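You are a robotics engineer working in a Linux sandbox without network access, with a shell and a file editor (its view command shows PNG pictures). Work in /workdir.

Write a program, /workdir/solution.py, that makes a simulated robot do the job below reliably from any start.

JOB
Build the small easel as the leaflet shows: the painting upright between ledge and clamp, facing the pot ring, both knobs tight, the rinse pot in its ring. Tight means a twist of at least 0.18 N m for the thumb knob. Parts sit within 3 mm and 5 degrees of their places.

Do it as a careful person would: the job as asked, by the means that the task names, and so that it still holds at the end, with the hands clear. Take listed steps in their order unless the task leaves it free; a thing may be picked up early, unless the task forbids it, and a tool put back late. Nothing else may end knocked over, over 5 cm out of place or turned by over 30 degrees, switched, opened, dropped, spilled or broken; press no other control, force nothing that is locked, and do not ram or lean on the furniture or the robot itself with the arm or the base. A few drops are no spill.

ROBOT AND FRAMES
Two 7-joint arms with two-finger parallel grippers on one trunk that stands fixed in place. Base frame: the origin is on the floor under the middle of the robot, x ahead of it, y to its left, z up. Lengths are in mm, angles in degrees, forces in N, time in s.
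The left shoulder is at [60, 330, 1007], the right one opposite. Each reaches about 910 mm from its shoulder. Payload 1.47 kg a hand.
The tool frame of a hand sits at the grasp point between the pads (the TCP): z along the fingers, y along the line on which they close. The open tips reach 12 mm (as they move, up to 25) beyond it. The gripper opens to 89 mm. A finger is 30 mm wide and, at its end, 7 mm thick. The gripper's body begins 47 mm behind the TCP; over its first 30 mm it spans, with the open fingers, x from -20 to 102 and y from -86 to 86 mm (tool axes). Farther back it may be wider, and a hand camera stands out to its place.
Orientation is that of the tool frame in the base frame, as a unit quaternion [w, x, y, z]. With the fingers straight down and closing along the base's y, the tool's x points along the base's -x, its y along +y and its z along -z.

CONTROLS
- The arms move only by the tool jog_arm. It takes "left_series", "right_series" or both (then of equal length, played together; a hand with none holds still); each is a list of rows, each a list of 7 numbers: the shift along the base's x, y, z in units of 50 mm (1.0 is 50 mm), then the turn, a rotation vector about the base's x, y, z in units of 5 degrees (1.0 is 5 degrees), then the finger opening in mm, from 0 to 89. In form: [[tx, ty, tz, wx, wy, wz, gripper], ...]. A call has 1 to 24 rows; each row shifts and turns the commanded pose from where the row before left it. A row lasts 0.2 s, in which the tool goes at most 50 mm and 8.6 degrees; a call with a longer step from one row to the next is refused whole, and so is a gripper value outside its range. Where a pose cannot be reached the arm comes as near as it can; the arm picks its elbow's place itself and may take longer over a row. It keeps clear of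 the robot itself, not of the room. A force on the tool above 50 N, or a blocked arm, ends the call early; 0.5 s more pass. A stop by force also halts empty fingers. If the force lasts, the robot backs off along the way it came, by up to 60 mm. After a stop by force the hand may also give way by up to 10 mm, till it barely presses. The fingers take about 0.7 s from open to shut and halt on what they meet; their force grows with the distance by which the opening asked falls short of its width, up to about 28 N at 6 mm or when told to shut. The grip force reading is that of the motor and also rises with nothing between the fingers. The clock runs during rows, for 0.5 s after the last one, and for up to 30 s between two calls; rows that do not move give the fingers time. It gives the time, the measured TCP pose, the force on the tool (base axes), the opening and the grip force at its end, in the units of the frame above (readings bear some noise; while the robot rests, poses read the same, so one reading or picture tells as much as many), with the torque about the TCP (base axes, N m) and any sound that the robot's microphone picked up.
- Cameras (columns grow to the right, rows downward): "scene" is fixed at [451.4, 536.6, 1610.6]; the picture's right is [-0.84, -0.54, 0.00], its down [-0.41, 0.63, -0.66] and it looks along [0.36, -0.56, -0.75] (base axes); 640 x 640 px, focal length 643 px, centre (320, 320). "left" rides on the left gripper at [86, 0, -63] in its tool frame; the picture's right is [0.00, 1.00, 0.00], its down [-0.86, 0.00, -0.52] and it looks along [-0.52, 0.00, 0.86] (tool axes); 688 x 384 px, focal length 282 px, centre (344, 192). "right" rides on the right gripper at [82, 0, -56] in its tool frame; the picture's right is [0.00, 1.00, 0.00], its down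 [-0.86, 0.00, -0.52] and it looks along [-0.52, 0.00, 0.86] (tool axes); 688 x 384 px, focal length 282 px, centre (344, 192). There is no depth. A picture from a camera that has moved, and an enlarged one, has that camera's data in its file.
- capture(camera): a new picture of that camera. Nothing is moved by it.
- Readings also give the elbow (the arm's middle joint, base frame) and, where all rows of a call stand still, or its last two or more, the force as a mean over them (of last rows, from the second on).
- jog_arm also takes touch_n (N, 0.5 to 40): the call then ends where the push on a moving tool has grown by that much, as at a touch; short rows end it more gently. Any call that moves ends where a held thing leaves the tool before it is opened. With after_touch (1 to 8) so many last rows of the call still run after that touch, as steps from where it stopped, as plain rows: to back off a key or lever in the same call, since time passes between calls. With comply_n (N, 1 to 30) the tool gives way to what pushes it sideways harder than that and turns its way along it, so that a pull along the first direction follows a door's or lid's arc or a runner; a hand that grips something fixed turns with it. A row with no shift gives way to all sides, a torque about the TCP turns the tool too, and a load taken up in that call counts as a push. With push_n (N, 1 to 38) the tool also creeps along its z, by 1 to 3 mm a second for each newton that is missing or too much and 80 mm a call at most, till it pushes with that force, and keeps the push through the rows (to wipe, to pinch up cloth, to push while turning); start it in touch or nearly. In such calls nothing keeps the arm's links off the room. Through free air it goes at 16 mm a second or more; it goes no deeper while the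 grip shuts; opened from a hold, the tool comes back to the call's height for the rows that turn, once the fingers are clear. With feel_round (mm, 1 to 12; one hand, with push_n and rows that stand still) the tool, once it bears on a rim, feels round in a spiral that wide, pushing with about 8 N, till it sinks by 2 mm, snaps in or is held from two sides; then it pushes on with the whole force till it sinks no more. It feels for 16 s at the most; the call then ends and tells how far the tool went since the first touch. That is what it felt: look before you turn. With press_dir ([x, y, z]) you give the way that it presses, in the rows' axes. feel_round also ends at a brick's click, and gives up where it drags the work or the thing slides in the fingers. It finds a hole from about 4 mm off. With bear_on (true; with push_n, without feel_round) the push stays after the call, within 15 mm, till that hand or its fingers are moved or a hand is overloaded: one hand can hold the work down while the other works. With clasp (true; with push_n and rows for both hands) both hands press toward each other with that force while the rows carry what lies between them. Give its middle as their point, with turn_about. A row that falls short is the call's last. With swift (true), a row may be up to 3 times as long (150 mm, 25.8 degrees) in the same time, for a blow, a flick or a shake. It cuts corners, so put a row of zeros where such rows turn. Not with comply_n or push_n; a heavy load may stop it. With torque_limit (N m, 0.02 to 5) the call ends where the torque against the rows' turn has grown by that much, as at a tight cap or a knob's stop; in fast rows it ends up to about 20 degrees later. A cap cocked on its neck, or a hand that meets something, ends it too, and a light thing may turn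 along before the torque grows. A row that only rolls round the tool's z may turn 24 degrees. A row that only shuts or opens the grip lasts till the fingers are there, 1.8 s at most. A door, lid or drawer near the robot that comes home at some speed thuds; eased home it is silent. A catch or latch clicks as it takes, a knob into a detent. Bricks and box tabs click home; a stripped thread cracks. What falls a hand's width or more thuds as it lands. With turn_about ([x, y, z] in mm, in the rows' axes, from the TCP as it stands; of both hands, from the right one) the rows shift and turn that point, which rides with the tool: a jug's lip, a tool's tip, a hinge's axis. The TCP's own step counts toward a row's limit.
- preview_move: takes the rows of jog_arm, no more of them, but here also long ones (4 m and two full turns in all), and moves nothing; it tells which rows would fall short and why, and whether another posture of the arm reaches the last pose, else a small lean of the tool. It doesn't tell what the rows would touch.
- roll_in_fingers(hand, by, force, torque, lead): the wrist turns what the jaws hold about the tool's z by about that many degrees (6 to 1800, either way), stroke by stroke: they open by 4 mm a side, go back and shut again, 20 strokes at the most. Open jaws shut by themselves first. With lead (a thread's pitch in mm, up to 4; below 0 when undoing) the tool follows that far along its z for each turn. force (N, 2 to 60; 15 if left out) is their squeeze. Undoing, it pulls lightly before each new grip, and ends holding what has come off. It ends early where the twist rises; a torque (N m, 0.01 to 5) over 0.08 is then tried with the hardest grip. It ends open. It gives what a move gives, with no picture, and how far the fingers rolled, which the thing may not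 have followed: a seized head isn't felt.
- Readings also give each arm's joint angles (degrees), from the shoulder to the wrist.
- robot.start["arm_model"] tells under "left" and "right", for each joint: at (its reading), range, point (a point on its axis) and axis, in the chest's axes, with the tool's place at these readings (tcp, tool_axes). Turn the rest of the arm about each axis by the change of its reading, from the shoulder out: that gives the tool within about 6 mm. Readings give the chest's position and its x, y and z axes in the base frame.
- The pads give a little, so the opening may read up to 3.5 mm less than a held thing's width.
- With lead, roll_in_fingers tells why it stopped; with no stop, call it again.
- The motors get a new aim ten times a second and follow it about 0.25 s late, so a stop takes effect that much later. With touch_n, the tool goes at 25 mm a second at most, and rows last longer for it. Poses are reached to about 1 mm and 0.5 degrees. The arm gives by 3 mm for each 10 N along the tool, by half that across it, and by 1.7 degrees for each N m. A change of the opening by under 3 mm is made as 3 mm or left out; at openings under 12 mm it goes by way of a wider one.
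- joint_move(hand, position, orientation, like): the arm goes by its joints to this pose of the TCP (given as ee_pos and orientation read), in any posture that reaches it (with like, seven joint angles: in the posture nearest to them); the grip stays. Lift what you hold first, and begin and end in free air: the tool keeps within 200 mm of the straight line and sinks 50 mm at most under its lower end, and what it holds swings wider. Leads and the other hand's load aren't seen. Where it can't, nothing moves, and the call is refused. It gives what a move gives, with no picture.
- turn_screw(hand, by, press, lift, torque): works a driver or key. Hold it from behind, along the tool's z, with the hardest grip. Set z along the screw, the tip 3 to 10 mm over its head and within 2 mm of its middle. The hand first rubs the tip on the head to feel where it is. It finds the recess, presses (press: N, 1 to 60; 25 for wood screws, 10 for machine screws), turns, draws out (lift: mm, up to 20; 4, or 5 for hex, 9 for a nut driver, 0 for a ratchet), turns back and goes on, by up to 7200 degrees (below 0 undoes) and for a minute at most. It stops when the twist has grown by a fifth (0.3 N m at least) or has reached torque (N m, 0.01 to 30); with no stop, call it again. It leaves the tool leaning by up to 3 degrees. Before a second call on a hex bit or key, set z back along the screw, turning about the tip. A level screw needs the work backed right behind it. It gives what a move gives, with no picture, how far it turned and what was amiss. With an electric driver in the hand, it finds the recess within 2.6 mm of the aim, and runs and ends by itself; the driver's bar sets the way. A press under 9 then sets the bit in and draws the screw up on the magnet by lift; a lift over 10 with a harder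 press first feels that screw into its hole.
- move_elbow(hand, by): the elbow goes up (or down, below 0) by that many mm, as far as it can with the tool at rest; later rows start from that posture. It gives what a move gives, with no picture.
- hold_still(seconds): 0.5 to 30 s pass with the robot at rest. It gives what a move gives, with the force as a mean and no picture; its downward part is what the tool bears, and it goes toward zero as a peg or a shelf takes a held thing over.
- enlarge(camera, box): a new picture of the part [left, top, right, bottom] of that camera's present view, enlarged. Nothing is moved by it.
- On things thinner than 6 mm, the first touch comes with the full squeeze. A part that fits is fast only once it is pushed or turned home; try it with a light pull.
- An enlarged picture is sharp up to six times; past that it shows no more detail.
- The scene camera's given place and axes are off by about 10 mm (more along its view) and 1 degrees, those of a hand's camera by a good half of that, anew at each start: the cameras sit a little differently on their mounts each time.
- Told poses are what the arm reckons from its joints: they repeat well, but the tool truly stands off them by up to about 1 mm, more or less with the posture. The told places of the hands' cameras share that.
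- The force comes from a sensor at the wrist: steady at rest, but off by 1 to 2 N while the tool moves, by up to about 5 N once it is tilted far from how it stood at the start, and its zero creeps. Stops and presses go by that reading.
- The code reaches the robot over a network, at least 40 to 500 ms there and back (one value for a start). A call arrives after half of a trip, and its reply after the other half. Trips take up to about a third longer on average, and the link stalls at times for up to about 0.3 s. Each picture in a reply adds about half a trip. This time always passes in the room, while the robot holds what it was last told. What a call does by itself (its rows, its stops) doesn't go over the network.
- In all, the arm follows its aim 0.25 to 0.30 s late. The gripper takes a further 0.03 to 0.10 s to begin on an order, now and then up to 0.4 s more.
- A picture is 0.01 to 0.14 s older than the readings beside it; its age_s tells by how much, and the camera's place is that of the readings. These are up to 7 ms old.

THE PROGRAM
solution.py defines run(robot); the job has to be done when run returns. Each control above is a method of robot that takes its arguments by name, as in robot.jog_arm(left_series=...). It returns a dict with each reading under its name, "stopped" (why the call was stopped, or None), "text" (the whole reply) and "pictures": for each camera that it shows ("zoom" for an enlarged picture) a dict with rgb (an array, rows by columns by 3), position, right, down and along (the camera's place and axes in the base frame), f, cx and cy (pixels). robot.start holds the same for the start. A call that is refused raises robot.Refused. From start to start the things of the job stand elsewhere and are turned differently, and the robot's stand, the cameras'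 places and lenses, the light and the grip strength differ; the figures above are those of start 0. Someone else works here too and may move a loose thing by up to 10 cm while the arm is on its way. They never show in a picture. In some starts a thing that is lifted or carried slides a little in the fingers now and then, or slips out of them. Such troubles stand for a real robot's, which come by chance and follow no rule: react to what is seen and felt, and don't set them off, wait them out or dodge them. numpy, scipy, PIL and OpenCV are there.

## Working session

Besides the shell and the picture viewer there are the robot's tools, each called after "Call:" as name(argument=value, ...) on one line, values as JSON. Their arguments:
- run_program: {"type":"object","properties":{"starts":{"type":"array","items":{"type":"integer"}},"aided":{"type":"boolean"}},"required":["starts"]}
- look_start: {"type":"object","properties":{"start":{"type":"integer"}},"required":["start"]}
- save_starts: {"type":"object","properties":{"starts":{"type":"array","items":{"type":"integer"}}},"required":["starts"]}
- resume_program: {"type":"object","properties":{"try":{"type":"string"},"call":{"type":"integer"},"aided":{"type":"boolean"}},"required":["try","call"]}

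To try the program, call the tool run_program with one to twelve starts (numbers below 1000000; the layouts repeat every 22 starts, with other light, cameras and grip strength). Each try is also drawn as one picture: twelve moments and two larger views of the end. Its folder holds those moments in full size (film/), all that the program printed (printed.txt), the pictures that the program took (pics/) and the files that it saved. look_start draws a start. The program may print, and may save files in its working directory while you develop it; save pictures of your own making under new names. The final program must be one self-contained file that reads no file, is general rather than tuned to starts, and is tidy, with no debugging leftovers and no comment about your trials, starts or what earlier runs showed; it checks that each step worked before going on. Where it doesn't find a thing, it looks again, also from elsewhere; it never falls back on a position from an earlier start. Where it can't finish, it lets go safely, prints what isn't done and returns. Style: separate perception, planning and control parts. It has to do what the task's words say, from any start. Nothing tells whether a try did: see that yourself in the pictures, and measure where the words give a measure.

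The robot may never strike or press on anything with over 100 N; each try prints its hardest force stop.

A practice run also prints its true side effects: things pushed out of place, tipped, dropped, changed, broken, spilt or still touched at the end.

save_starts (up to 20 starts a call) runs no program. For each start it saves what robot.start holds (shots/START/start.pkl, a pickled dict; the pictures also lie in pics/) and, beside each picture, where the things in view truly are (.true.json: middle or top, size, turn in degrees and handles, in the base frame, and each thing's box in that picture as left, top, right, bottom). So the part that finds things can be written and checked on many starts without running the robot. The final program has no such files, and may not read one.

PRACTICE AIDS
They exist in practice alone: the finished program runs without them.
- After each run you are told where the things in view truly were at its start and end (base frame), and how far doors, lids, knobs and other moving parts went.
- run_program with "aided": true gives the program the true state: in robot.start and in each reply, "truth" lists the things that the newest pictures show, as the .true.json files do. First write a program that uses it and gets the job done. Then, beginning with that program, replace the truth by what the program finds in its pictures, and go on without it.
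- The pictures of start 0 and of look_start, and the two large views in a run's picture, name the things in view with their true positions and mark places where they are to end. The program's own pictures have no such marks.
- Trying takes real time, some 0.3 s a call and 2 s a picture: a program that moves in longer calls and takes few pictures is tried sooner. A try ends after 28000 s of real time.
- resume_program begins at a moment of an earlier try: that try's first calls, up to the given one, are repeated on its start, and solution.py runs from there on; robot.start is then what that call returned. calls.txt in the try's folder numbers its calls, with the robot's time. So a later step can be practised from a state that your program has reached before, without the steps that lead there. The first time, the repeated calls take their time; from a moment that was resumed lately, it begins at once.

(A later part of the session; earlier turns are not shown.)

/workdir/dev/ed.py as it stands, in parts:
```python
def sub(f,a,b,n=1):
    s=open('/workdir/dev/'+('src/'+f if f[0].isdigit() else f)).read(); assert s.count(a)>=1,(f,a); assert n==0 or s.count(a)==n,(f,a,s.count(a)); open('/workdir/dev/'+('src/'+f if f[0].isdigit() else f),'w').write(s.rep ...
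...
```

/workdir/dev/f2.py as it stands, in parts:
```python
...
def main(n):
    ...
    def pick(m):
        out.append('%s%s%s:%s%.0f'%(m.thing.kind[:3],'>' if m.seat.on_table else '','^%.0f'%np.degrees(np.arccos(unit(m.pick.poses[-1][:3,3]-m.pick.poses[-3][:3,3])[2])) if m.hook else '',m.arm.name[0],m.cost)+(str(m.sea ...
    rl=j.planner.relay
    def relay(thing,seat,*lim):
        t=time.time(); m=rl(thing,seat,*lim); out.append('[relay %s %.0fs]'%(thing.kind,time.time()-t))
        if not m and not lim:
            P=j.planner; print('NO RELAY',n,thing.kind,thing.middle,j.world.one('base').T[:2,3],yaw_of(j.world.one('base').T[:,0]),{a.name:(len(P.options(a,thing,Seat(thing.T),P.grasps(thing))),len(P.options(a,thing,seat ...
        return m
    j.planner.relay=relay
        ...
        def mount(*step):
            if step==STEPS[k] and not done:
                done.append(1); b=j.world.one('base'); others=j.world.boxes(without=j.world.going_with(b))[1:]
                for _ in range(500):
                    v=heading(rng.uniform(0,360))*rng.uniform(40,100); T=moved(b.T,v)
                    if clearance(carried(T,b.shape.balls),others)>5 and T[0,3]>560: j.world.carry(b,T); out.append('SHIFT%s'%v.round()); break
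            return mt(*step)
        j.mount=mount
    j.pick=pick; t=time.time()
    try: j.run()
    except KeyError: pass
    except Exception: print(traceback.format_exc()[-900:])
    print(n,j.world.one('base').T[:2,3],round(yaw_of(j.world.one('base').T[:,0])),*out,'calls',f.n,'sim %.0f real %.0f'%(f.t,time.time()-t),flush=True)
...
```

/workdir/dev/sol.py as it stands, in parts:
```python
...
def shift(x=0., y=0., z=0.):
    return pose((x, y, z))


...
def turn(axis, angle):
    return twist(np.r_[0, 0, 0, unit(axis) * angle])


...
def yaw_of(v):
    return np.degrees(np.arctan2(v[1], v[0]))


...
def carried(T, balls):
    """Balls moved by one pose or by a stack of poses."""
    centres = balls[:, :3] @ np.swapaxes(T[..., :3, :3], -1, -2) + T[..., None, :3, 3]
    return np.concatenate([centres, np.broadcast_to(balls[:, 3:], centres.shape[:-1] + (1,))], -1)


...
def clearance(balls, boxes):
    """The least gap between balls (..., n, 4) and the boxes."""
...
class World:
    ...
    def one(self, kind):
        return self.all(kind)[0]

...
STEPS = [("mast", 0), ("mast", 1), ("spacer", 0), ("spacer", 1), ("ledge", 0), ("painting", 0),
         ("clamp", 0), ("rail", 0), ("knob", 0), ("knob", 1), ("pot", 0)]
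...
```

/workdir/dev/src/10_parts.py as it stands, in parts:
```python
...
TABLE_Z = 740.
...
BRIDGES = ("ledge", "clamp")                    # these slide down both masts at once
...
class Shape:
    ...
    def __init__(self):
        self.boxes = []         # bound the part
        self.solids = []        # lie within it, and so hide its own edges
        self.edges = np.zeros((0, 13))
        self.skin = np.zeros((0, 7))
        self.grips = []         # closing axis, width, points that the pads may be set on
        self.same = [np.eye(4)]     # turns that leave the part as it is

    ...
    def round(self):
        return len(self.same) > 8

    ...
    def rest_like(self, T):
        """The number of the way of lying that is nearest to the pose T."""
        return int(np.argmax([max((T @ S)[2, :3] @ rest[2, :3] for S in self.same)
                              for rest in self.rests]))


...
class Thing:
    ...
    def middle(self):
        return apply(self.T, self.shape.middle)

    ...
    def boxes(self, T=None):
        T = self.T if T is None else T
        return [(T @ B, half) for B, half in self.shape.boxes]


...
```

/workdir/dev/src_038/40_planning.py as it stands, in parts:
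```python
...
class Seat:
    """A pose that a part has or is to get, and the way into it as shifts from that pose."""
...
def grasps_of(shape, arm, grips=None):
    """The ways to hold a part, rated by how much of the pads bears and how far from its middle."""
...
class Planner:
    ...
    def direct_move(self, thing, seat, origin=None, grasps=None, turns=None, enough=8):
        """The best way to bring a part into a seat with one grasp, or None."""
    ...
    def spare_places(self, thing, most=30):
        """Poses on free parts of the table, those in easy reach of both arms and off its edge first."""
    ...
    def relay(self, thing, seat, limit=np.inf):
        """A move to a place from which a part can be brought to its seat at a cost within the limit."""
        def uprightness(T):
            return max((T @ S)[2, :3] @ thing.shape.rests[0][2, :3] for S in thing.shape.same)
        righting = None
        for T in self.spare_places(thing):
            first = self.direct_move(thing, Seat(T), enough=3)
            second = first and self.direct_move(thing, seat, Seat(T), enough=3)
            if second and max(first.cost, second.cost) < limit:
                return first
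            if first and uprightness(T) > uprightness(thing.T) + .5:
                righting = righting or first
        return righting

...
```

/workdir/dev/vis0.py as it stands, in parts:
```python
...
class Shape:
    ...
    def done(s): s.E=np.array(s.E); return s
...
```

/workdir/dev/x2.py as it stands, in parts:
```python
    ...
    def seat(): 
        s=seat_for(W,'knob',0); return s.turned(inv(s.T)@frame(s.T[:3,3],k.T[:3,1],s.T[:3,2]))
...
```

```bash
cd /workdir/dev; export OMP_NUM_THREADS=1 OPENBLAS_NUM_THREADS=1; cat > /tmp/e.py <<'EOF'
from ed import *
sub('10_parts.py','''        self.same = [np.eye(4)]     # turns''','''        self.edge_grips = []    # further ones, only for righting it
        self.same = [np.eye(4)]     # turns''')
sub('40_planning.py','''        righting = None
        for T in self.spare_places(thing):
            first = self.direct_move(thing, Seat(T), enough=3)
''','''        righting, grasps, overturned = None, self.grasps(thing), thing.shape.rest_like(thing.T) > 0
        if overturned and thing.shape.edge_grips:
            grasps = grasps + grasps_of(thing.shape, self.world.arms["left"], thing.shape.edge_grips)
        for T in self.spare_places(thing, 90 if overturned else 30):
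            first = self.direct_move(thing, Seat(T), grasps=grasps, enough=3)
''')
sub('f2.py','''    j.pick=pick; t=time.time()''','''    if 'flip' in os.environ:
        rng=np.random.default_rng(n+int(os.environ['flip'])); mt=j.mount; done=[]
        def mount(*step):
            if step[0] in BRIDGES and step not in done:
                done.append(step); b=j.world.one(step[0]); others=j.world.boxes(without=[b])[1:]; k=rng.integers(1,4)
                for _ in range(500):
                    T=shift(*(b.middle[:2]+rng.uniform(-70,70,2)),TABLE_Z)@turn(Z,yaw_of(b.T[:,0])+rng.normal()*35)@b.shape.rests[k]; B=carried(T,b.shape.balls)
                    if clearance(B,others)>2 and B[:,0].min()>490: b.T=T; out.append('FLIP%d'%k); break
            return mt(*step)
        j.mount=mount; del STEPS[7:]
    j.pick=pick; t=time.time()''')
sub('f2.py',"(str(m.seat.T[:2,3].round()) if","(str(m.seat.T[:2,3].round())+'r%d w%d'%(m.thing.shape.rest_like(m.seat.T),m.grasp.width) if")
sub('f2.py',"; raise KeyError\n","\n")
EOF
PYTHONPATH=. python3 /tmp/e.py; ./build.sh; (flip=1 timeout 500 python3 f2.py 0 1 2 3 4 5 > /tmp/r1.txt 2>&1 &); flip=1 timeout 500 python3 f2.py 6 7 8 9 10 11 > /tmp/r2.txt 2>&1; sleep 20; cat /tmp/r1.txt /tmp/r2.txt | cut -c1-420
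```

```text
2766 ../solution.py
NOWAY 0 left None [ 21.   47.7   4.2  63.1 -52.1  65.8 -84.3] [  1.   31.9   7.2  90.   46.9  26.5 -70. ] [775.9 176.9 936.8] [ 0.4  0.6 -0.7] [782.7 205.9 957.9] [11. -8.] 3s
NOWAY 0 left None [ 21.   47.7   4.2  63.1 -52.1  65.8 -84.3] [  1.   31.9   7.2  90.   46.9  26.5 -70. ] [775.9 176.9 936.8] [ 0.4  0.6 -0.7] [782.7 205.9 957.9] [11. -8.] 3s
Trouble: no free way for the left arm
NOWAY 0 right None [ 58.3  55.8   1.4  63.6 -62.6  79.7 -61.9] [ -34.    40.2   26.8   82.1   55.4   97.2 -120. ] [571.4 133.2 873. ] [ 0.7 -0.5 -0.5] [ 618.1 -239.6 1025. ] [ 11.  100.1] 3s
NOWAY 0 right None [ 58.3  55.8   1.4  63.6 -62.6  79.7 -61.9] [ -34.    40.2   26.8   82.1   55.4   97.2 -120. ] [571.4 133.2 873. ] [ 0.7 -0.5 -0.5] [ 618.1 -239.6 1025. ] [ 11.  100.1] 3s
Trouble: no free way for the right arm
NOWAY 0 left None [-10. -20.   0. 125.   0.  50.   0.] [  -1.5   53.4    5.2   68.1   43.4   97.  -132.5] [ 526.   412.  1094.8] [ 0.4  0.1 -0.9] [595.9 128.3 859.7] [170.1   7.7] 5s
NOWAY 0 left None [-10. -20.   0. 125.   0.  50.   0.] [  -1.5   53.4    5.2   68.1   43.4   97.  -132.5] [ 526.   412.  1094.8] [ 0.4  0.1 -0.9] [595.9 128.3 859.7] [170.1   7.7] 5s
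Trouble: no free way for the left arm
NOWAY 0 left None [-10. -20.   0. 125.   0.  50.   0.] [  -1.5   53.4    5.2   68.1   43.4   97.  -132.5] [ 526.   412.  1094.8] [ 0.4  0.1 -0.9] [595.9 128.3 859.7] [170.1   7.7] 5s
NOWAY 0 left None [-10. -20.   0. 125.   0.  50.   0.] [  -1.5   53.4    5.2   68.1   43.4   97.  -132.5] [ 526.   412.  1094.8] [ 0.4  0.1 -0.9] [595.9 128.3 859.7] [170.1   7.7] 5s
Trouble: no free way for the left arm
NOWAY 0 left None [-10. -20.   0. 125.   0.  50.   0.] [  -1.5   53.4    5.2   68.1   43.4   97.  -132.5] [ 526.   412.  1094.8] [ 0.4  0.1 -0.9] [595.9 128.3 859.7] [170.1   7.7] 5s
NOWAY 0 left None [-10. -20.   0. 125.   0.  50.   0.] [  -1.5   53.4    5.2   68.1   43.4   97.  -132.5] [ 526.   412.  1094.8] [ 0.4  0.1 -0.9] [595.9 128.3 859.7] [170.1   7.7] 5s
Trouble: no free way for the left arm
NOWAY 0 left None [-10. -20.   0. 125.   0.  50.   0.] [  -1.5   53.4    5.2   68.1   43.4   97.  -132.5] [ 526.   412.  1094.8] [ 0.4  0.1 -0.9] [595.9 128.3 859.7] [170.1   7.7] 5s
NOWAY 0 left None [-10. -20.   0. 125.   0.  50.   0.] [  -1.5   53.4    5.2   68.1   43.4   97.  -132.5] [ 526.   412.  1094.8] [ 0.4  0.1 -0.9] [595.9 128.3 859.7] [170.1   7.7] 5s
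Trouble: no free way for the left arm
NOWAY 0 left None [-10. -20.   0. 125.   0.  50.   0.] [  -1.5   53.4    5.2   68.1   43.4   97.  -132.5] [ 526.   412.  1094.8] [ 0.4  0.1 -0.9] [595.9 128.3 859.7] [170.1   7.7] 5s
NOWAY 0 left None [-10. -20.   0. 125.   0.  50.   0.] [  -1.5   53.4    5.2   68.1   43.4   97.  -132.5] [ 526.   412.  1094.8] [ 0.4  0.1 -0.9] [595.9 128.3 859.7] [170.1   7.7] 5s
Trouble: no free way for the left arm
NOWAY 0 left None [-10. -20.   0. 125.   0.  50.   0.] [  -1.5   53.4    5.2   68.1   43.4   97.  -132.5] [ 526.   412.  1094.8] [ 0.4  0.1 -0.9] [595.9 128.3 859.7] [170.1   7.7] 5s
NOWAY 0 left None [-10. -20.   0. 125.   0.  50.   0.] [  -1.5   53.4    5.2   68.1   43.4   97.  -132.5] [ 526.   412.  1094.8] [ 0.4  0.1 -0.9] [595.9 128.3 859.7] [170.1   7.7] 5s
Trouble: no free way for the left arm
Not done: clamp
0 [605. -74.] 25 bas>:l13 mas:l3 mas:r2 spa:l2 spa:l3 FLIP2 [relay ledge 4s] led>:l3[793. 187.]r4 w14 led:l3 led:l3 pai^30:r8 FLIP2 [relay clamp 1s] cla>:r2[578. 116.]r4 w20 cla:l1 cla:l1 cla:l1 cla:l1 cla:l1 cla:l1 calls 148 sim 293 real 90
NOWAY 1 left None [ 23.2  37.7  10.   75.2 -37.3 101.1 -41.9] [  8.3  29.6   0.1  68.2   7.5 103.3  20. ] [575.5 192.5 934. ] [-0.1  0.7 -0.7] [ 571.9  220.4 1010.2] [11.  23.4] 2s
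NOWAY 1 left None [ 23.2  37.7  10.   75.2 -37.3 101.1 -41.9] [  8.3  29.6   0.1  68.2   7.5 103.3  20. ] [575.5 192.5 934. ] [-0.1  0.7 -0.7] [ 571.9  220.4 1010.2] [11.  23.4] 2s
Trouble: no free way for the left arm
NOWAY 1 right None [  2.   18.5  14.8 114.2 -44.5  67.8 -49.2] [-27.9  36.5  -1.6  99.1  58.5  99.3  37.5] [ 549.8 -323.5  871.2] [ 0.  -0.6 -0.8] [ 550.1 -356.   898.7] [11.2 11.2] 2s
NOWAY 1 right None [  2.   18.5  14.8 114.2 -44.5  67.8 -49.2] [-27.9  36.5  -1.6  99.1  58.5  99.3  37.5] [ 549.8 -323.5  871.2] [ 0.  -0.6 -0.8] [ 550.1 -356.   898.7] [11.2 11.2] 2s
Trouble: no free way for the right arm
The easel is built.
1 [ 605. -116.] 30 bas>:r1 mas:l2 mas:r2 spa:l2 spa:r2 FLIP3 [relay ledge 2s] led>:l2[558. 226.]r4 w21 led:l5 led:l5 pai^14:r4 FLIP1 [relay clamp 5s] cla>:r4[ 557. -330.]r4 w51 cla:r2 cla:r2 n:l1.2 n:r1.1 n:r0.9 n:r0.9 calls 180 sim 337 real 35
NO RELAY 2 ledge [683.8 150.3 766. ] [ 605. -104.] 29.999999999999996 {'left': (0, 154), 'right': (0, 154)}
Trouble: the ledge cannot be reached
NO RELAY 2 ledge [683.8 150.3 766. ] [ 605. -104.] 29.999999999999996 {'left': (0, 154), 'right': (0, 154)}
Trouble: the ledge cannot be reached
NO RELAY 2 ledge [683.8 150.3 766. ] [ 605. -104.] 29.999999999999996 {'left': (0, 154), 'right': (0, 154)}
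Trouble: the ledge cannot be reached
NO RELAY 2 ledge [683.8 150.3 766. ] [ 605. -104.] 29.999999999999996 {'left': (0, 154), 'right': (0, 154)}
Trouble: the ledge cannot be reached
NOWAY 2 left None [ -2.8  46.7  11.3  68.4  26.6 105.1  42. ] [ 18.1  -8.7  -1.4 140.   69.2  26.8 -95. ] [550.5 155.1 904.3] [-0.6 -0.5 -0.6] [524.4 147.6 957.9] [11.  -4.5] 3s
NOWAY 2 left None [ -2.8  46.7  11.3  68.4  26.6 105.1  42. ] [ 18.1  -8.7  -1.4 140.   69.2  26.8 -95. ] [550.5 155.1 904.3] [-0.6 -0.5 -0.6] [524.4 147.6 957.9] [11.  -4.5] 3s
Trouble: no free way for the left arm
NOWAY 2 left None [ -3.8  61.8  12.   37.8  25.6 120.3  47.5] [ 18.1  -8.7  -1.4 140.   69.2  26.8 -95. ] [593.7 187.  931.1] [-0.6 -0.5 -0.6] [524.4 147.6 957.9] [29.5 -4.5] 4s
NOWAY 2 left None [ -3.8  61.8  12.   37.8  25.6 120.3  47.5] [ 18.1  -8.7  -1.4 140.   69.2  26.8 -95. ] [593.7 187.  931.1] [-0.6 -0.5 -0.6] [524.4 147.6 957.9] [29.5 -4.5] 3s
Trouble: no free way for the left arm
NOWAY 2 left None [ -3.8  61.8  12.   37.8  25.6 120.3  47.5] [ 18.1  -8.7  -1.4 140.   69.2  26.8 -95. ] [593.7 187.  931.1] [-0.6 -0.5 -0.6] [524.4 147.6 957.9] [29.5 -4.5] 3s
NOWAY 2 left None [ -3.8  61.8  12.   37.8  25.6 120.3  47.5] [ 18.1  -8.7  -1.4 140.   69.2  26.8 -95. ] [593.7 187.  931.1] [-0.6 -0.5 -0.6] [524.4 147.6 957.9] [29.5 -4.5] 3s
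Trouble: no free way for the left arm
Not done: ledge, painting, clamp
2 [ 605. -104.] 30 bas>:l6 mas:l3 mas:r2 spa:l2 spa:r2 FLIP3 [relay ledge 5s] [relay ledge 3s] [relay ledge 3s] [relay ledge 5s] [relay ledge 2s] led>:l2[530. 127.]r4 w21 led:l3 led:l3 led:l3 calls 94 sim 182 real 49
NOWAY 3 left None [ 46.1  35.5 -25.3  83.6 -16.2  85.8 -52.1] [  8.3  29.6   0.1  68.2   7.5 103.3  20. ] [575.6 191.8 913.6] [-0.1  0.6 -0.8] [ 571.9  220.4 1010.2] [11.  23.4] 2s
NOWAY 3 left None [ 46.1  35.5 -25.3  83.6 -16.2  85.8 -52.1] [  8.3  29.6   0.1  68.2   7.5 103.3  20. ] [575.6 191.8 913.6] [-0.1  0.6 -0.8] [ 571.9  220.4 1010.2] [11.  23.4] 2s
Trouble: no free way for the left arm
NOWAY 3 right None [  46.1   38.1   16.7  110.  -116.7   75.2  145.7] [-31.6  45.9  26.6  73.6  60.2 101.7 -70. ] [529.7 120.1 871.3] [ 1.  -0.  -0.1] [ 638.6 -231.3 1052.4] [11.  99.8] 3s
NOWAY 3 right None [  46.1   38.1   16.7  110.  -116.7   75.2  145.7] [-31.6  45.9  26.6  73.6  60.2 101.7 -70. ] [529.7 120.1 871.3] [ 1.  -0.  -0.1] [ 638.6 -231.3 1052.4] [11.  99.8] 3s
Trouble: no free way for the right arm
NOWAY 3 left None [-10. -20.   0. 125.   0.  50.   0.] [  -6.1   36.4    1.5  113.7   81.5   85.2 -150. ] [ 526.1  412.2 1095. ] [ 0.4  0.1 -0.9] [550.  131.4 856.2] [122.4   7.7] 5s
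NOWAY 3 left None [-10. -20.   0. 125.   0.  50.   0.] [  -6.1   36.4    1.5  113.7   81.5   85.2 -150. ] [ 526.1  412.2 1095. ] [ 0.4  0.1 -0.9] [550.  131.4 856.2] [170.    7.7] 5s
Trouble: no free way for the left arm
NOWAY 3 left None [-10. -20.   0. 125.   0.  50.   0.] [  -6.1   36.4    1.5  113.7   81.5   85.2 -150. ] [ 526.1  412.2 1095. ] [ 0.4  0.1 -0.9] [550.  131.4 856.2] [170.    7.7] 5s
NOWAY 3 left None [-10. -20.   0. 125.   0.  50.   0.] [  -6.1   36.4    1.5  113.7   81.5   85.2 -150. ] [ 526.1  412.2 1095. ] [ 0.4  0.1 -0.9] [550.  131.4 856.2] [170.    7.7] 4s
Trouble: no free way for the left arm
NOWAY 3 left None [-10. -20.   0. 125.   0.  50.   0.] [  -6.1   36.4    1.5  113.7   81.5   85.2 -150. ] [ 526.1  412.2 1095. ] [ 0.4  0.1 -0.9] [550.  131.4 856.2] [170.    7.7] 5s
NOWAY 3 left None [-10. -20.   0. 125.   0.  50.   0.] [  -6.1   36.4    1.5  113.7   81.5   85.2 -150. ] [ 526.1  412.2 1095. ] [ 0.4  0.1 -0.9] [550.  131.4 856.2] [170.    7.7] 5s
Trouble: no free way for the left arm
NOWAY 3 left None [-10. -20.   0. 125.   0.  50.   0.] [  -6.1   36.4    1.5  113.7   81.5   85.2 -150. ] [ 526.1  412.2 1095. ] [ 0.4  0.1 -0.9] [550.  131.4 856.2] [170.    7.7] 5s
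NOWAY 3 left None [-10. -20.   0. 125.   0.  50.   0.] [  -6.1   36.4    1.5  113.7   81.5   85.2 -150. ] [ 526.1  412.2 1095. ] [ 0.4  0.1 -0.9] [550.  131.4 856.2] [170.    7.7] 4s
Trouble: no free way for the left arm
NOWAY 3 left None [-10. -20.   0. 125.   0.  50.   0.] [  -6.1   36.4    1.5  113.7   81.5   85.2 -150. ] [ 526.1  412.2 1095. ] [ 0.4  0.1 -0.9] [550.  131.4 856.2] [170.    7.7] 4s
NOWAY 3 left None [-10. -20.   0. 125.   0.  50.   0.] [  -6.1   36.4    1.5  113.7   81.5   85.2 -150. ] [ 526.1  412.2 1095. ] [ 0.4  0.1 -0.9] [550.  131.4 856.2] [170.    7.7] 5s
Trouble: no free way for the left arm
NOWAY 3 left None [-10. -20.   0. 125.   0.  50.   0.] [  -6.1   36.4    1.5  113.7   81.5   85.2 -150. ] [ 526.1  412.2 1095. ] [ 0.4  0.1 -0.9] [550.  131.4 856.2] [170.    7.7] 4s
NOWAY 3 left None [-10. -20.   0. 125.   0.  50.   0.] [  -6.1   36.4    1.5  113.7   81.5   85.2 -150. ] [ 526.1  412.2 1095. ] [ 0.4  0.1 -0.9] [550.  131.4 856.2] [170.    7.7] 4s
Trouble: no free way for the left arm
Not done: clamp
3 [ 605. -104.] 25 bas>:r2 mas:l2 mas:r2 spa:l2 spa:r2 FLIP3 [relay ledge 3s] led>:l3[558. 226.]r4 w21 led:l5 led:l5 pai^14:r4 FLIP3 [relay clamp 1s] cla>:r2[557. 110.]r5 w20 cla:l2 cla:l2 cla:l2 cla:l2 cla:l2 cla:l2 calls 161 sim 305 real 89
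NOWAY 4 right None [  2.3  55.7   0.8  39.2  -3.1 115.   -4.9] [ 25.5  14.9  -6.4  99.4 -42.8  80.7 -65. ] [ 622.2 -315.9  925.6] [-0.5 -0.1 -0.9] [ 588.8 -310.6 1009.9] [11.  23.4] 2s
NOWAY 4 right None [  2.3  55.7   0.8  39.2  -3.1 115.   -4.9] [ 25.5  14.9  -6.4  99.4 -42.8  80.7 -65. ] [ 622.2 -315.9  925.6] [-0.5 -0.1 -0.9] [ 588.8 -310.6 1009.9] [11.  23.4] 2s
Trouble: no free way for the right arm
jog falls short right [  2.8  61.1  -0.2  28.2  -2.5 119.4  -5.3]
jog falls short right [  3.1  60.7  -0.7  28.3  -1.9 119.6  -5.2]
jog falls short right [  3.3  60.5  -1.2  28.3  -1.5 119.7  -5.2]
NOWAY 4 right None [  50.1   41.     7.6  102.8 -119.2   66.   145.7] [-29.1  46.3  23.4  72.   62.1 102.9 -70. ] [569.8 138.9 871.3] [ 1.   0.1 -0.1] [ 643.1 -229.6 1052.1] [ 11.  104.9] 2s
NOWAY 4 right None [  50.1   41.     7.6  102.8 -119.2   66.   145.7] [-29.1  46.3  23.4  72.   62.1 102.9 -70. ] [569.8 138.9 871.3] [ 1.   0.1 -0.1] [ 643.1 -229.6 1052.1] [ 11.  104.9] 2s
Trouble: no free way for the right arm
The easel is built.
4 [ 605. -104.] 20 bas>:r1 mas:r2 mas:r4 spa:l2 spa:r2 FLIP3 [relay ledge 3s] led>:r7[ 583. -331.]r4 w21 led:r7 led:r7 pai^26:r7 FLIP3 [relay clamp 1s] cla>:r4[597. 150.]r4 w20 cla:l4 n:l1.9 n:l1.0 n:r0.9 n:r0.9 calls 178 sim 337 real 30
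NOWAY 6 left None [ 40.4  25.8  -6.6 117.  -67.   85.  -36.7] [ 11.7  31.7  -7.4  66.2  -3.6 111.4 -15. ] [541.  273.9 900.1] [ 0.3  0.9 -0.3] [ 553.5  298.8 1009.4] [11.  22.3] 2s
NOWAY 6 left None [ 40.4  25.8  -6.6 117.  -67.   85.  -36.7] [ 11.7  31.7  -7.4  66.2  -3.6 111.4 -15. ] [541.  273.9 900.1] [ 0.3  0.9 -0.3] [ 553.5  298.8 1009.4] [11.  22.3] 2s
Trouble: no free way for the left arm
NOWAY 6 right None [-15.4  90.1  72.2 104.5 154.7  58.3 115.5] [-21.9  43.1  12.3  74.2  68.7 106.1 -72.5] [593.8 168.  882.7] [0.8 0.6 0.1] [ 638.4 -219.6 1052.1] [ 11.  124.5] 3s
NOWAY 6 right None [-15.4  90.1  72.2 104.5 154.7  58.3 115.5] [-21.9  43.1  12.3  74.2  68.7 106.1 -72.5] [593.8 168.  882.7] [0.8 0.6 0.1] [ 638.4 -219.6 1052.1] [ 11.  124.5] 3s
Trouble: no free way for the right arm
NOWAY 6 left None [-10. -20.   0. 125.   0.  50.   0.] [   7.7   17.3   -4.8  128.1  104.6   44.7 -140. ] [ 526.1  412.  1094.8] [ 0.4  0.1 -0.9] [604.  188.2 859.7] [170.1   7.7] 5s
NOWAY 6 left None [-10. -20.   0. 125.   0.  50.   0.] [   7.7   17.3   -4.8  128.1  104.6   44.7 -140. ] [ 526.1  412.  1094.8] [ 0.4  0.1 -0.9] [604.  188.2 859.7] [170.1   7.7] 5s
Trouble: no free way for the left arm
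NOWAY 6 left None [-10. -20.   0. 125.   0.  50.   0.] [   7.7   17.3   -4.8  128.1  104.6   44.7 -140. ] [ 526.1  412.  1094.8] [ 0.4  0.1 -0.9] [604.  188.2 859.7] [170.1   7.7] 5s
NOWAY 6 left None [-10. -20.   0. 125.   0.  50.   0.] [   7.7   17.3   -4.8  128.1  104.6   44.7 -140. ] [ 526.1  412.  1094.8] [ 0.4  0.1 -0.9] [604.  188.2 859.7] [170.1   7.7] 5s
Trouble: no free way for the left arm
NOWAY 6 left None [-10. -20.   0. 125.   0.  50.   0.] [   7.7   17.3   -4.8  128.1  104.6   44.7 -140. ] [ 526.1  412.  1094.8] [ 0.4  0.1 -0.9] [604.  188.2 859.7] [170.1   7.7] 5s
NOWAY 6 left None [-10. -20.   0. 125.   0.  50.   0.] [   7.7   17.3   -4.8  128.1  104.6   44.7 -140. ] [ 526.1  412.  1094.8] [ 0.4  0.1 -0.9] [604.  188.2 859.7] [170.1   7.7] 5s
Trouble: no free way for the left arm
NOWAY 6 left None [-10. -20.   0. 125.   0.  50.   0.] [   7.7   17.3   -4.8  128.1  104.6   44.7 -140. ] [ 526.1  412.  1094.8] [ 0.4  0.1 -0.9] [604.  188.2 859.7] [170.1   7.7] 5s
NOWAY 6 left None [-10. -20.   0. 125.   0.  50.   0.] [   7.7   17.3   -4.8  128.1  104.6   44.7 -140. ] [ 526.1  412.  1094.8] [ 0.4  0.1 -0.9] [604.  188.2 859.7] [170.1   7.7] 5s
Trouble: no free way for the left arm
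NOWAY 6 left None [-10. -20.   0. 125.   0.  50.   0.] [   7.7   17.3   -4.8  128.1  104.6   44.7 -140. ] [ 526.1  412.  1094.8] [ 0.4  0.1 -0.9] [604.  188.2 859.7] [170.1   7.7] 5s
NOWAY 6 left None [-10. -20.   0. 125.   0.  50.   0.] [   7.7   17.3   -4.8  128.1  104.6   44.7 -140. ] [ 526.1  412.  1094.8] [ 0.4  0.1 -0.9] [604.  188.2 859.7] [170.1   7.7] 5s
Trouble: no free way for the left arm
NOWAY 6 left None [-10. -20.   0. 125.   0.  50.   0.] [   7.7   17.3   -4.8  128.1  104.6   44.7 -140. ] [ 526.1  412.  1094.8] [ 0.4  0.1 -0.9] [604.  188.2 859.7] [170.1   7.7] 5s
NOWAY 6 left None [-10. -20.   0. 125.   0.  50.   0.] [   7.7   17.3   -4.8  128.1  104.6   44.7 -140. ] [ 526.1  412.  1094.8] [ 0.4  0.1 -0.9] [604.  188.2 859.7] [170.1   7.7] 5s
Trouble: no free way for the left arm
Not done: clamp
6 [605. -92.] 25 bas>:r2 mas:r3 [relay mast 1s] mas>:l3[711. 363.]r0 w16 mas:l2 spa:l2 spa:r2 FLIP3 [relay ledge 4s] led>:l1[543. 311.]r4 w21 led:l5 led:l5 pai:r7 FLIP2 [relay clamp 1s] cla>:r10[610. 168.]r4 w20 cla:l2 cla:l2 cla:l2 cla:l2 cla:l2 cla:l2 calls 164 sim 317 real 98
NOWAY 7 left None [ 28.7  10.8 -21.9 125.  135.7  10.7  43.1] [  5.4 -25.1  -7.7 137.6  80.   56.7 -65. ] [625.2 286.  904.3] [ 0.8 -0.2 -0.6] [ 507.   187.9 1140.7] [ 11. 181.] 4s
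NOWAY 7 left None [ 28.7  10.8 -21.9 125.  135.7  10.7  43.1] [  5.4 -25.1  -7.7 137.6  80.   56.7 -65. ] [625.2 286.  904.3] [ 0.8 -0.2 -0.6] [ 507.   187.9 1140.7] [ 11. 181.] 4s
Trouble: no free way for the left arm
NOWAY 7 right None [  2.9  48.8 -13.4  64.1  32.7  99.   34.6] [ 21.9  10.9  -3.9 120.8 -51.7  43.8 -77.5] [ 621.3 -272.1  871.2] [-0.4  0.4 -0.8] [ 601.  -250.3  909.7] [11.2 11.2] 3s
NOWAY 7 right None [  2.9  48.8 -13.4  64.1  32.7  99.   34.6] [ 21.9  10.9  -3.9 120.8 -51.7  43.8 -77.5] [ 621.3 -272.1  871.2] [-0.4  0.4 -0.8] [ 601.  -250.3  909.7] [11.2 11.2] 3s
Trouble: no free way for the right arm
The easel is built.
7 [605. -86.] 20 bas>:r1 mas:r2 mas:l4 spa:l2 spa:l2 FLIP3 [relay ledge 6s] led>:l2[660. 288.]r4 w21 led:r4 pai^18:r5 FLIP1 [relay clamp 4s] cla>:r4[ 611. -272.]r4 w51 cla:r2 cla:r2 n:l1.4 n:l1.1 n:r0.9 n:r0.9 calls 175 sim 326 real 43
NOWAY 8 right None [ 56.   45.5  11.8  73.  -68.9  83.6 118.2] [-20.4  33.7  13.3  73.5  60.5 100.8 -70. ] [525.2 150.4 930.5] [ 0.7 -0.4 -0.5] [ 632.4 -207.2 1100.1] [ 11. 144.] 3s
NOWAY 8 right None [ 56.   45.5  11.8  73.  -68.9  83.6 118.2] [-20.4  33.7  13.3  73.5  60.5 100.8 -70. ] [525.2 150.4 930.5] [ 0.7 -0.4 -0.5] [ 632.4 -207.2 1100.1] [ 11. 144.] 3s
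Trouble: no free way for the right arm
NOWAY 8 right None [ 55.7  56.    4.   63.9 -67.9  74.3 -64.4] [-31.   45.6  27.3  74.3  60.4 100.3 -70. ] [589.8 150.9 873. ] [ 0.8 -0.4 -0.5] [ 639.6 -219.6 1052.3] [ 11.  104.4] 3s
NOWAY 8 right None [ 55.7  56.    4.   63.9 -67.9  74.3 -64.4] [-31.   45.6  27.3  74.3  60.4 100.3 -70. ] [589.8 150.9 873. ] [ 0.8 -0.4 -0.5] [ 639.6 -219.6 1052.3] [ 11.  104.4] 3s
Trouble: no free way for the right arm
The easel is built.
8 [605. -92.] 25 bas>:l6 mas:l3 mas:r2 spa:l2 spa:l2 FLIP2 [relay ledge 2s] led>:r5[538. 135.]r4 w14 led:l3 pai:r10 FLIP3 [relay clamp 1s] cla>:r1[621. 145.]r4 w20 cla:l4 n:l1.5 n:l1.0 n:r0.9 n:r0.9 calls 185 sim 340 real 32
NOWAY 9 left None [ 21.3  33.7   8.7  82.3 -32.2  91.5 -42. ] [  8.3  29.7   0.1  68.2   7.5 103.3  20. ] [575.6 191.8 913.6] [-0.1  0.6 -0.8] [ 571.9  220.4 1010.2] [11.  23.4] 2s
NOWAY 9 left None [ 21.3  33.7   8.7  82.3 -32.2  91.5 -42. ] [  8.3  29.7   0.1  68.2   7.5 103.3  20. ] [575.6 191.8 913.6] [-0.1  0.6 -0.8] [ 571.9  220.4 1010.2] [11.  23.4] 2s
Trouble: no free way for the left arm
NOWAY 9 right None [  42.1   55.3   24.8   83.2 -106.2   91.5  133. ] [-24.   43.1  14.3  74.6  67.2 106.1 -72.5] [591.3 107.8 871.3] [ 0.9 -0.4 -0.1] [ 635.  -227.8 1052.4] [ 11.  118.1] 3s
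NOWAY 9 right None [  42.1   55.3   24.8   83.2 -106.2   91.5  133. ] [-24.   43.1  14.3  74.6  67.2 106.1 -72.5] [591.3 107.8 871.3] [ 0.9 -0.4 -0.1] [ 635.  -227.8 1052.4] [ 11.  118.1] 3s
Trouble: no free way for the right arm
NOWAY 9 left None [-10. -20.   0. 125.   0.  50.   0.] [  -4.1   56.7    5.3   72.1   59.9   95.8 -132.5] [ 526.   412.3 1094.9] [ 0.4  0.1 -0.9] [614.2 110.3 857.5] [169.9   7.7] 5s
NOWAY 9 left None [-10. -20.   0. 125.   0.  50.   0.] [  -4.1   56.7    5.3   72.1   59.9   95.8 -132.5] [ 526.   412.3 1094.9] [ 0.4  0.1 -0.9] [614.2 110.3 857.5] [169.9   7.7] 5s
Trouble: no free way for the left arm
NOWAY 9 left None [-10. -20.   0. 125.   0.  50.   0.] [  -4.1   56.7    5.3   72.1   59.9   95.8 -132.5] [ 526.   412.3 1094.9] [ 0.4  0.1 -0.9] [614.2 110.3 857.5] [169.9   7.7] 5s
NOWAY 9 left None [-10. -20.   0. 125.   0.  50.   0.] [  -4.1   56.7    5.3   72.1   59.9   95.8 -132.5] [ 526.   412.3 1094.9] [ 0.4  0.1 -0.9] [614.2 110.3 857.5] [169.9   7.7] 5s
Trouble: no free way for the left arm
NOWAY 9 left None [-10. -20.   0. 125.   0.  50.   0.] [  -4.1   56.7    5.3   72.1   59.9   95.8 -132.5] [ 526.   412.3 1094.9] [ 0.4  0.1 -0.9] [614.2 110.3 857.5] [169.9   7.7] 5s
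NOWAY 9 left None [-10. -20.   0. 125.   0.  50.   0.] [  -4.1   56.7    5.3   72.1   59.9   95.8 -132.5] [ 526.   412.3 1094.9] [ 0.4  0.1 -0.9] [614.2 110.3 857.5] [169.9   7.7] 5s
Trouble: no free way for the left arm
NOWAY 9 left None [-10. -20.   0. 125.   0.  50.   0.] [  -4.1   56.7    5.3   72.1   59.9   95.8 -132.5] [ 526.   412.3 1094.9] [ 0.4  0.1 -0.9] [614.2 110.3 857.5] [169.9   7.7] 4s
NOWAY 9 left None [-10. -20.   0. 125.   0.  50.   0.] [  -4.1   56.7    5.3   72.1   59.9   95.8 -132.5] [ 526.   412.3 1094.9] [ 0.4  0.1 -0.9] [614.2 110.3 857.5] [169.9   7.7] 5s
Trouble: no free way for the left arm
NOWAY 9 left None [-10. -20.   0. 125.   0.  50.   0.] [  -4.1   56.7    5.3   72.1   59.9   95.8 -132.5] [ 526.   412.3 1094.9] [ 0.4  0.1 -0.9] [614.2 110.3 857.5] [169.9   7.7] 5s
NOWAY 9 left None [-10. -20.   0. 125.   0.  50.   0.] [  -4.1   56.7    5.3   72.1   59.9   95.8 -132.5] [ 526.   412.3 1094.9] [ 0.4  0.1 -0.9] [614.2 110.3 857.5] [169.9   7.7] 4s
Trouble: no free way for the left arm
NOWAY 9 left None [-10. -20.   0. 125.   0.  50.   0.] [  -4.1   56.7    5.3   72.1   59.9   95.8 -132.5] [ 526.   412.3 1094.9] [ 0.4  0.1 -0.9] [614.2 110.3 857.5] [169.9   7.7] 5s
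NOWAY 9 left None [-10. -20.   0. 125.   0.  50.   0.] [  -4.1   56.7    5.3   72.1   59.9   95.8 -132.5] [ 526.   412.3 1094.9] [ 0.4  0.1 -0.9] [614.2 110.3 857.5] [169.9   7.7] 5s
Trouble: no free way for the left arm
Not done: clamp
9 [605. -98.] 30 bas>:l2 mas:l2 mas:r2 spa:l2 spa:r2 FLIP3 [relay ledge 4s] led>:l3[558. 226.]r4 w21 led:l5 led:l5 pai^14:r4 FLIP3 [relay clamp 1s] cla>:r2[613.  88.]r5 w20 cla:l2 cla:l2 cla:l2 cla:l2 cla:l2 cla:l2 calls 159 sim 304 real 93
NOWAY 10 left None [ 46.6  25.5 -13.5 118.1 -62.6  84.7 -36.7] [ -13.2   17.3   -2.8  102.4   37.8   88.6 -132.5] [525.4 283.3 900.7] [ 0.3  0.9 -0.3] [532.5 309.1 957.9] [11. 11.] 3s
The easel is built.
10 [605. -86.] 20 bas>:r1 mas:r2 mas:r4 spa:l2 spa:l2 FLIP1 [relay ledge 4s] led>:l2[519. 292.]r4 w52 led:l3 pai:r6 FLIP1 [relay clamp 2s] cla>:r2[ 598. -244.]r4 w51 cla:r3 n:l1.4 n:l1.1 n:r0.9 n:r0.9 calls 173 sim 310 real 23
NO RELAY 11 ledge [733.  110.3 766. ] [605. -86.] 25.0 {'left': (0, 149), 'right': (0, 149)}
Trouble: the ledge cannot be reached
NOWAY 11 left None [ 58.7  62.9   2.9  48.6 -75.7  69.8 -74.3] [ 24.2  43.   23.5  69.2  18.2  34.5 -50. ] [ 608.7 -229.4  926.6] [ 0.9  0.2 -0.4] [ 628.3 -213.6 1007.1] [11.  20.1] 2s
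NOWAY 11 left None [ 58.7  62.9   2.9  48.6 -75.7  69.8 -74.3] [ 24.2  43.   23.5  69.2  18.2  34.5 -50. ] [ 608.7 -229.4  926.6] [ 0.9  0.2 -0.4] [ 628.3 -213.6 1007.1] [11.  20.1] 2s
Trouble: no free way for the left arm
NOWAY 11 right None [ 12.8  59.6  -2.8  44.2 -19.7 106.7 -37.1] [   6.8   36.3  -31.9  126.   118.2   97.  -152.5] [ 641.3 -307.9  871.2] [-0.4 -0.4 -0.8] [ 622.3 -328.5  875. ] [11.2 11.2] 1s
NOWAY 11 right None [ 12.8  59.6  -2.8  44.2 -19.7 106.7 -37.1] [   6.8   36.3  -31.9  126.   118.2   97.  -152.5] [ 641.3 -307.9  871.2] [-0.4 -0.4 -0.8] [ 622.3 -328.5  875. ] [11.2 11.2] 2s
Trouble: no free way for the right arm
jog falls short right [ 13.9  73.4  -5.7  17.9 -18.1 118.5 -41. ]
jog falls short right [ 16.9  64.5 -10.3  33.5 -13.1 112.  -39.4]
jog falls short right [ 17.7  66.6 -11.9  28.8 -11.2 114.7 -39.8]
The easel is built.
11 [605. -86.] 25 bas>:l8 mas:r3 [relay mast 1s] mas>:r5[ 703. -292.]r0 w16 mas:r2 spa:l2 spa:r2 FLIP2 [relay ledge 6s] [relay ledge 2s] led>:l3[ 625. -232.]r4 w14 led:l4 led:l4 pai^30:r8 FLIP1 [relay clamp 6s] cla>:r6[ 631. -308.]r5 w51 cla:r3 cla:r3 n:l1.4 n:l1.0 n:r0.9 n:r0.9 calls 203 sim 373 real 37
```

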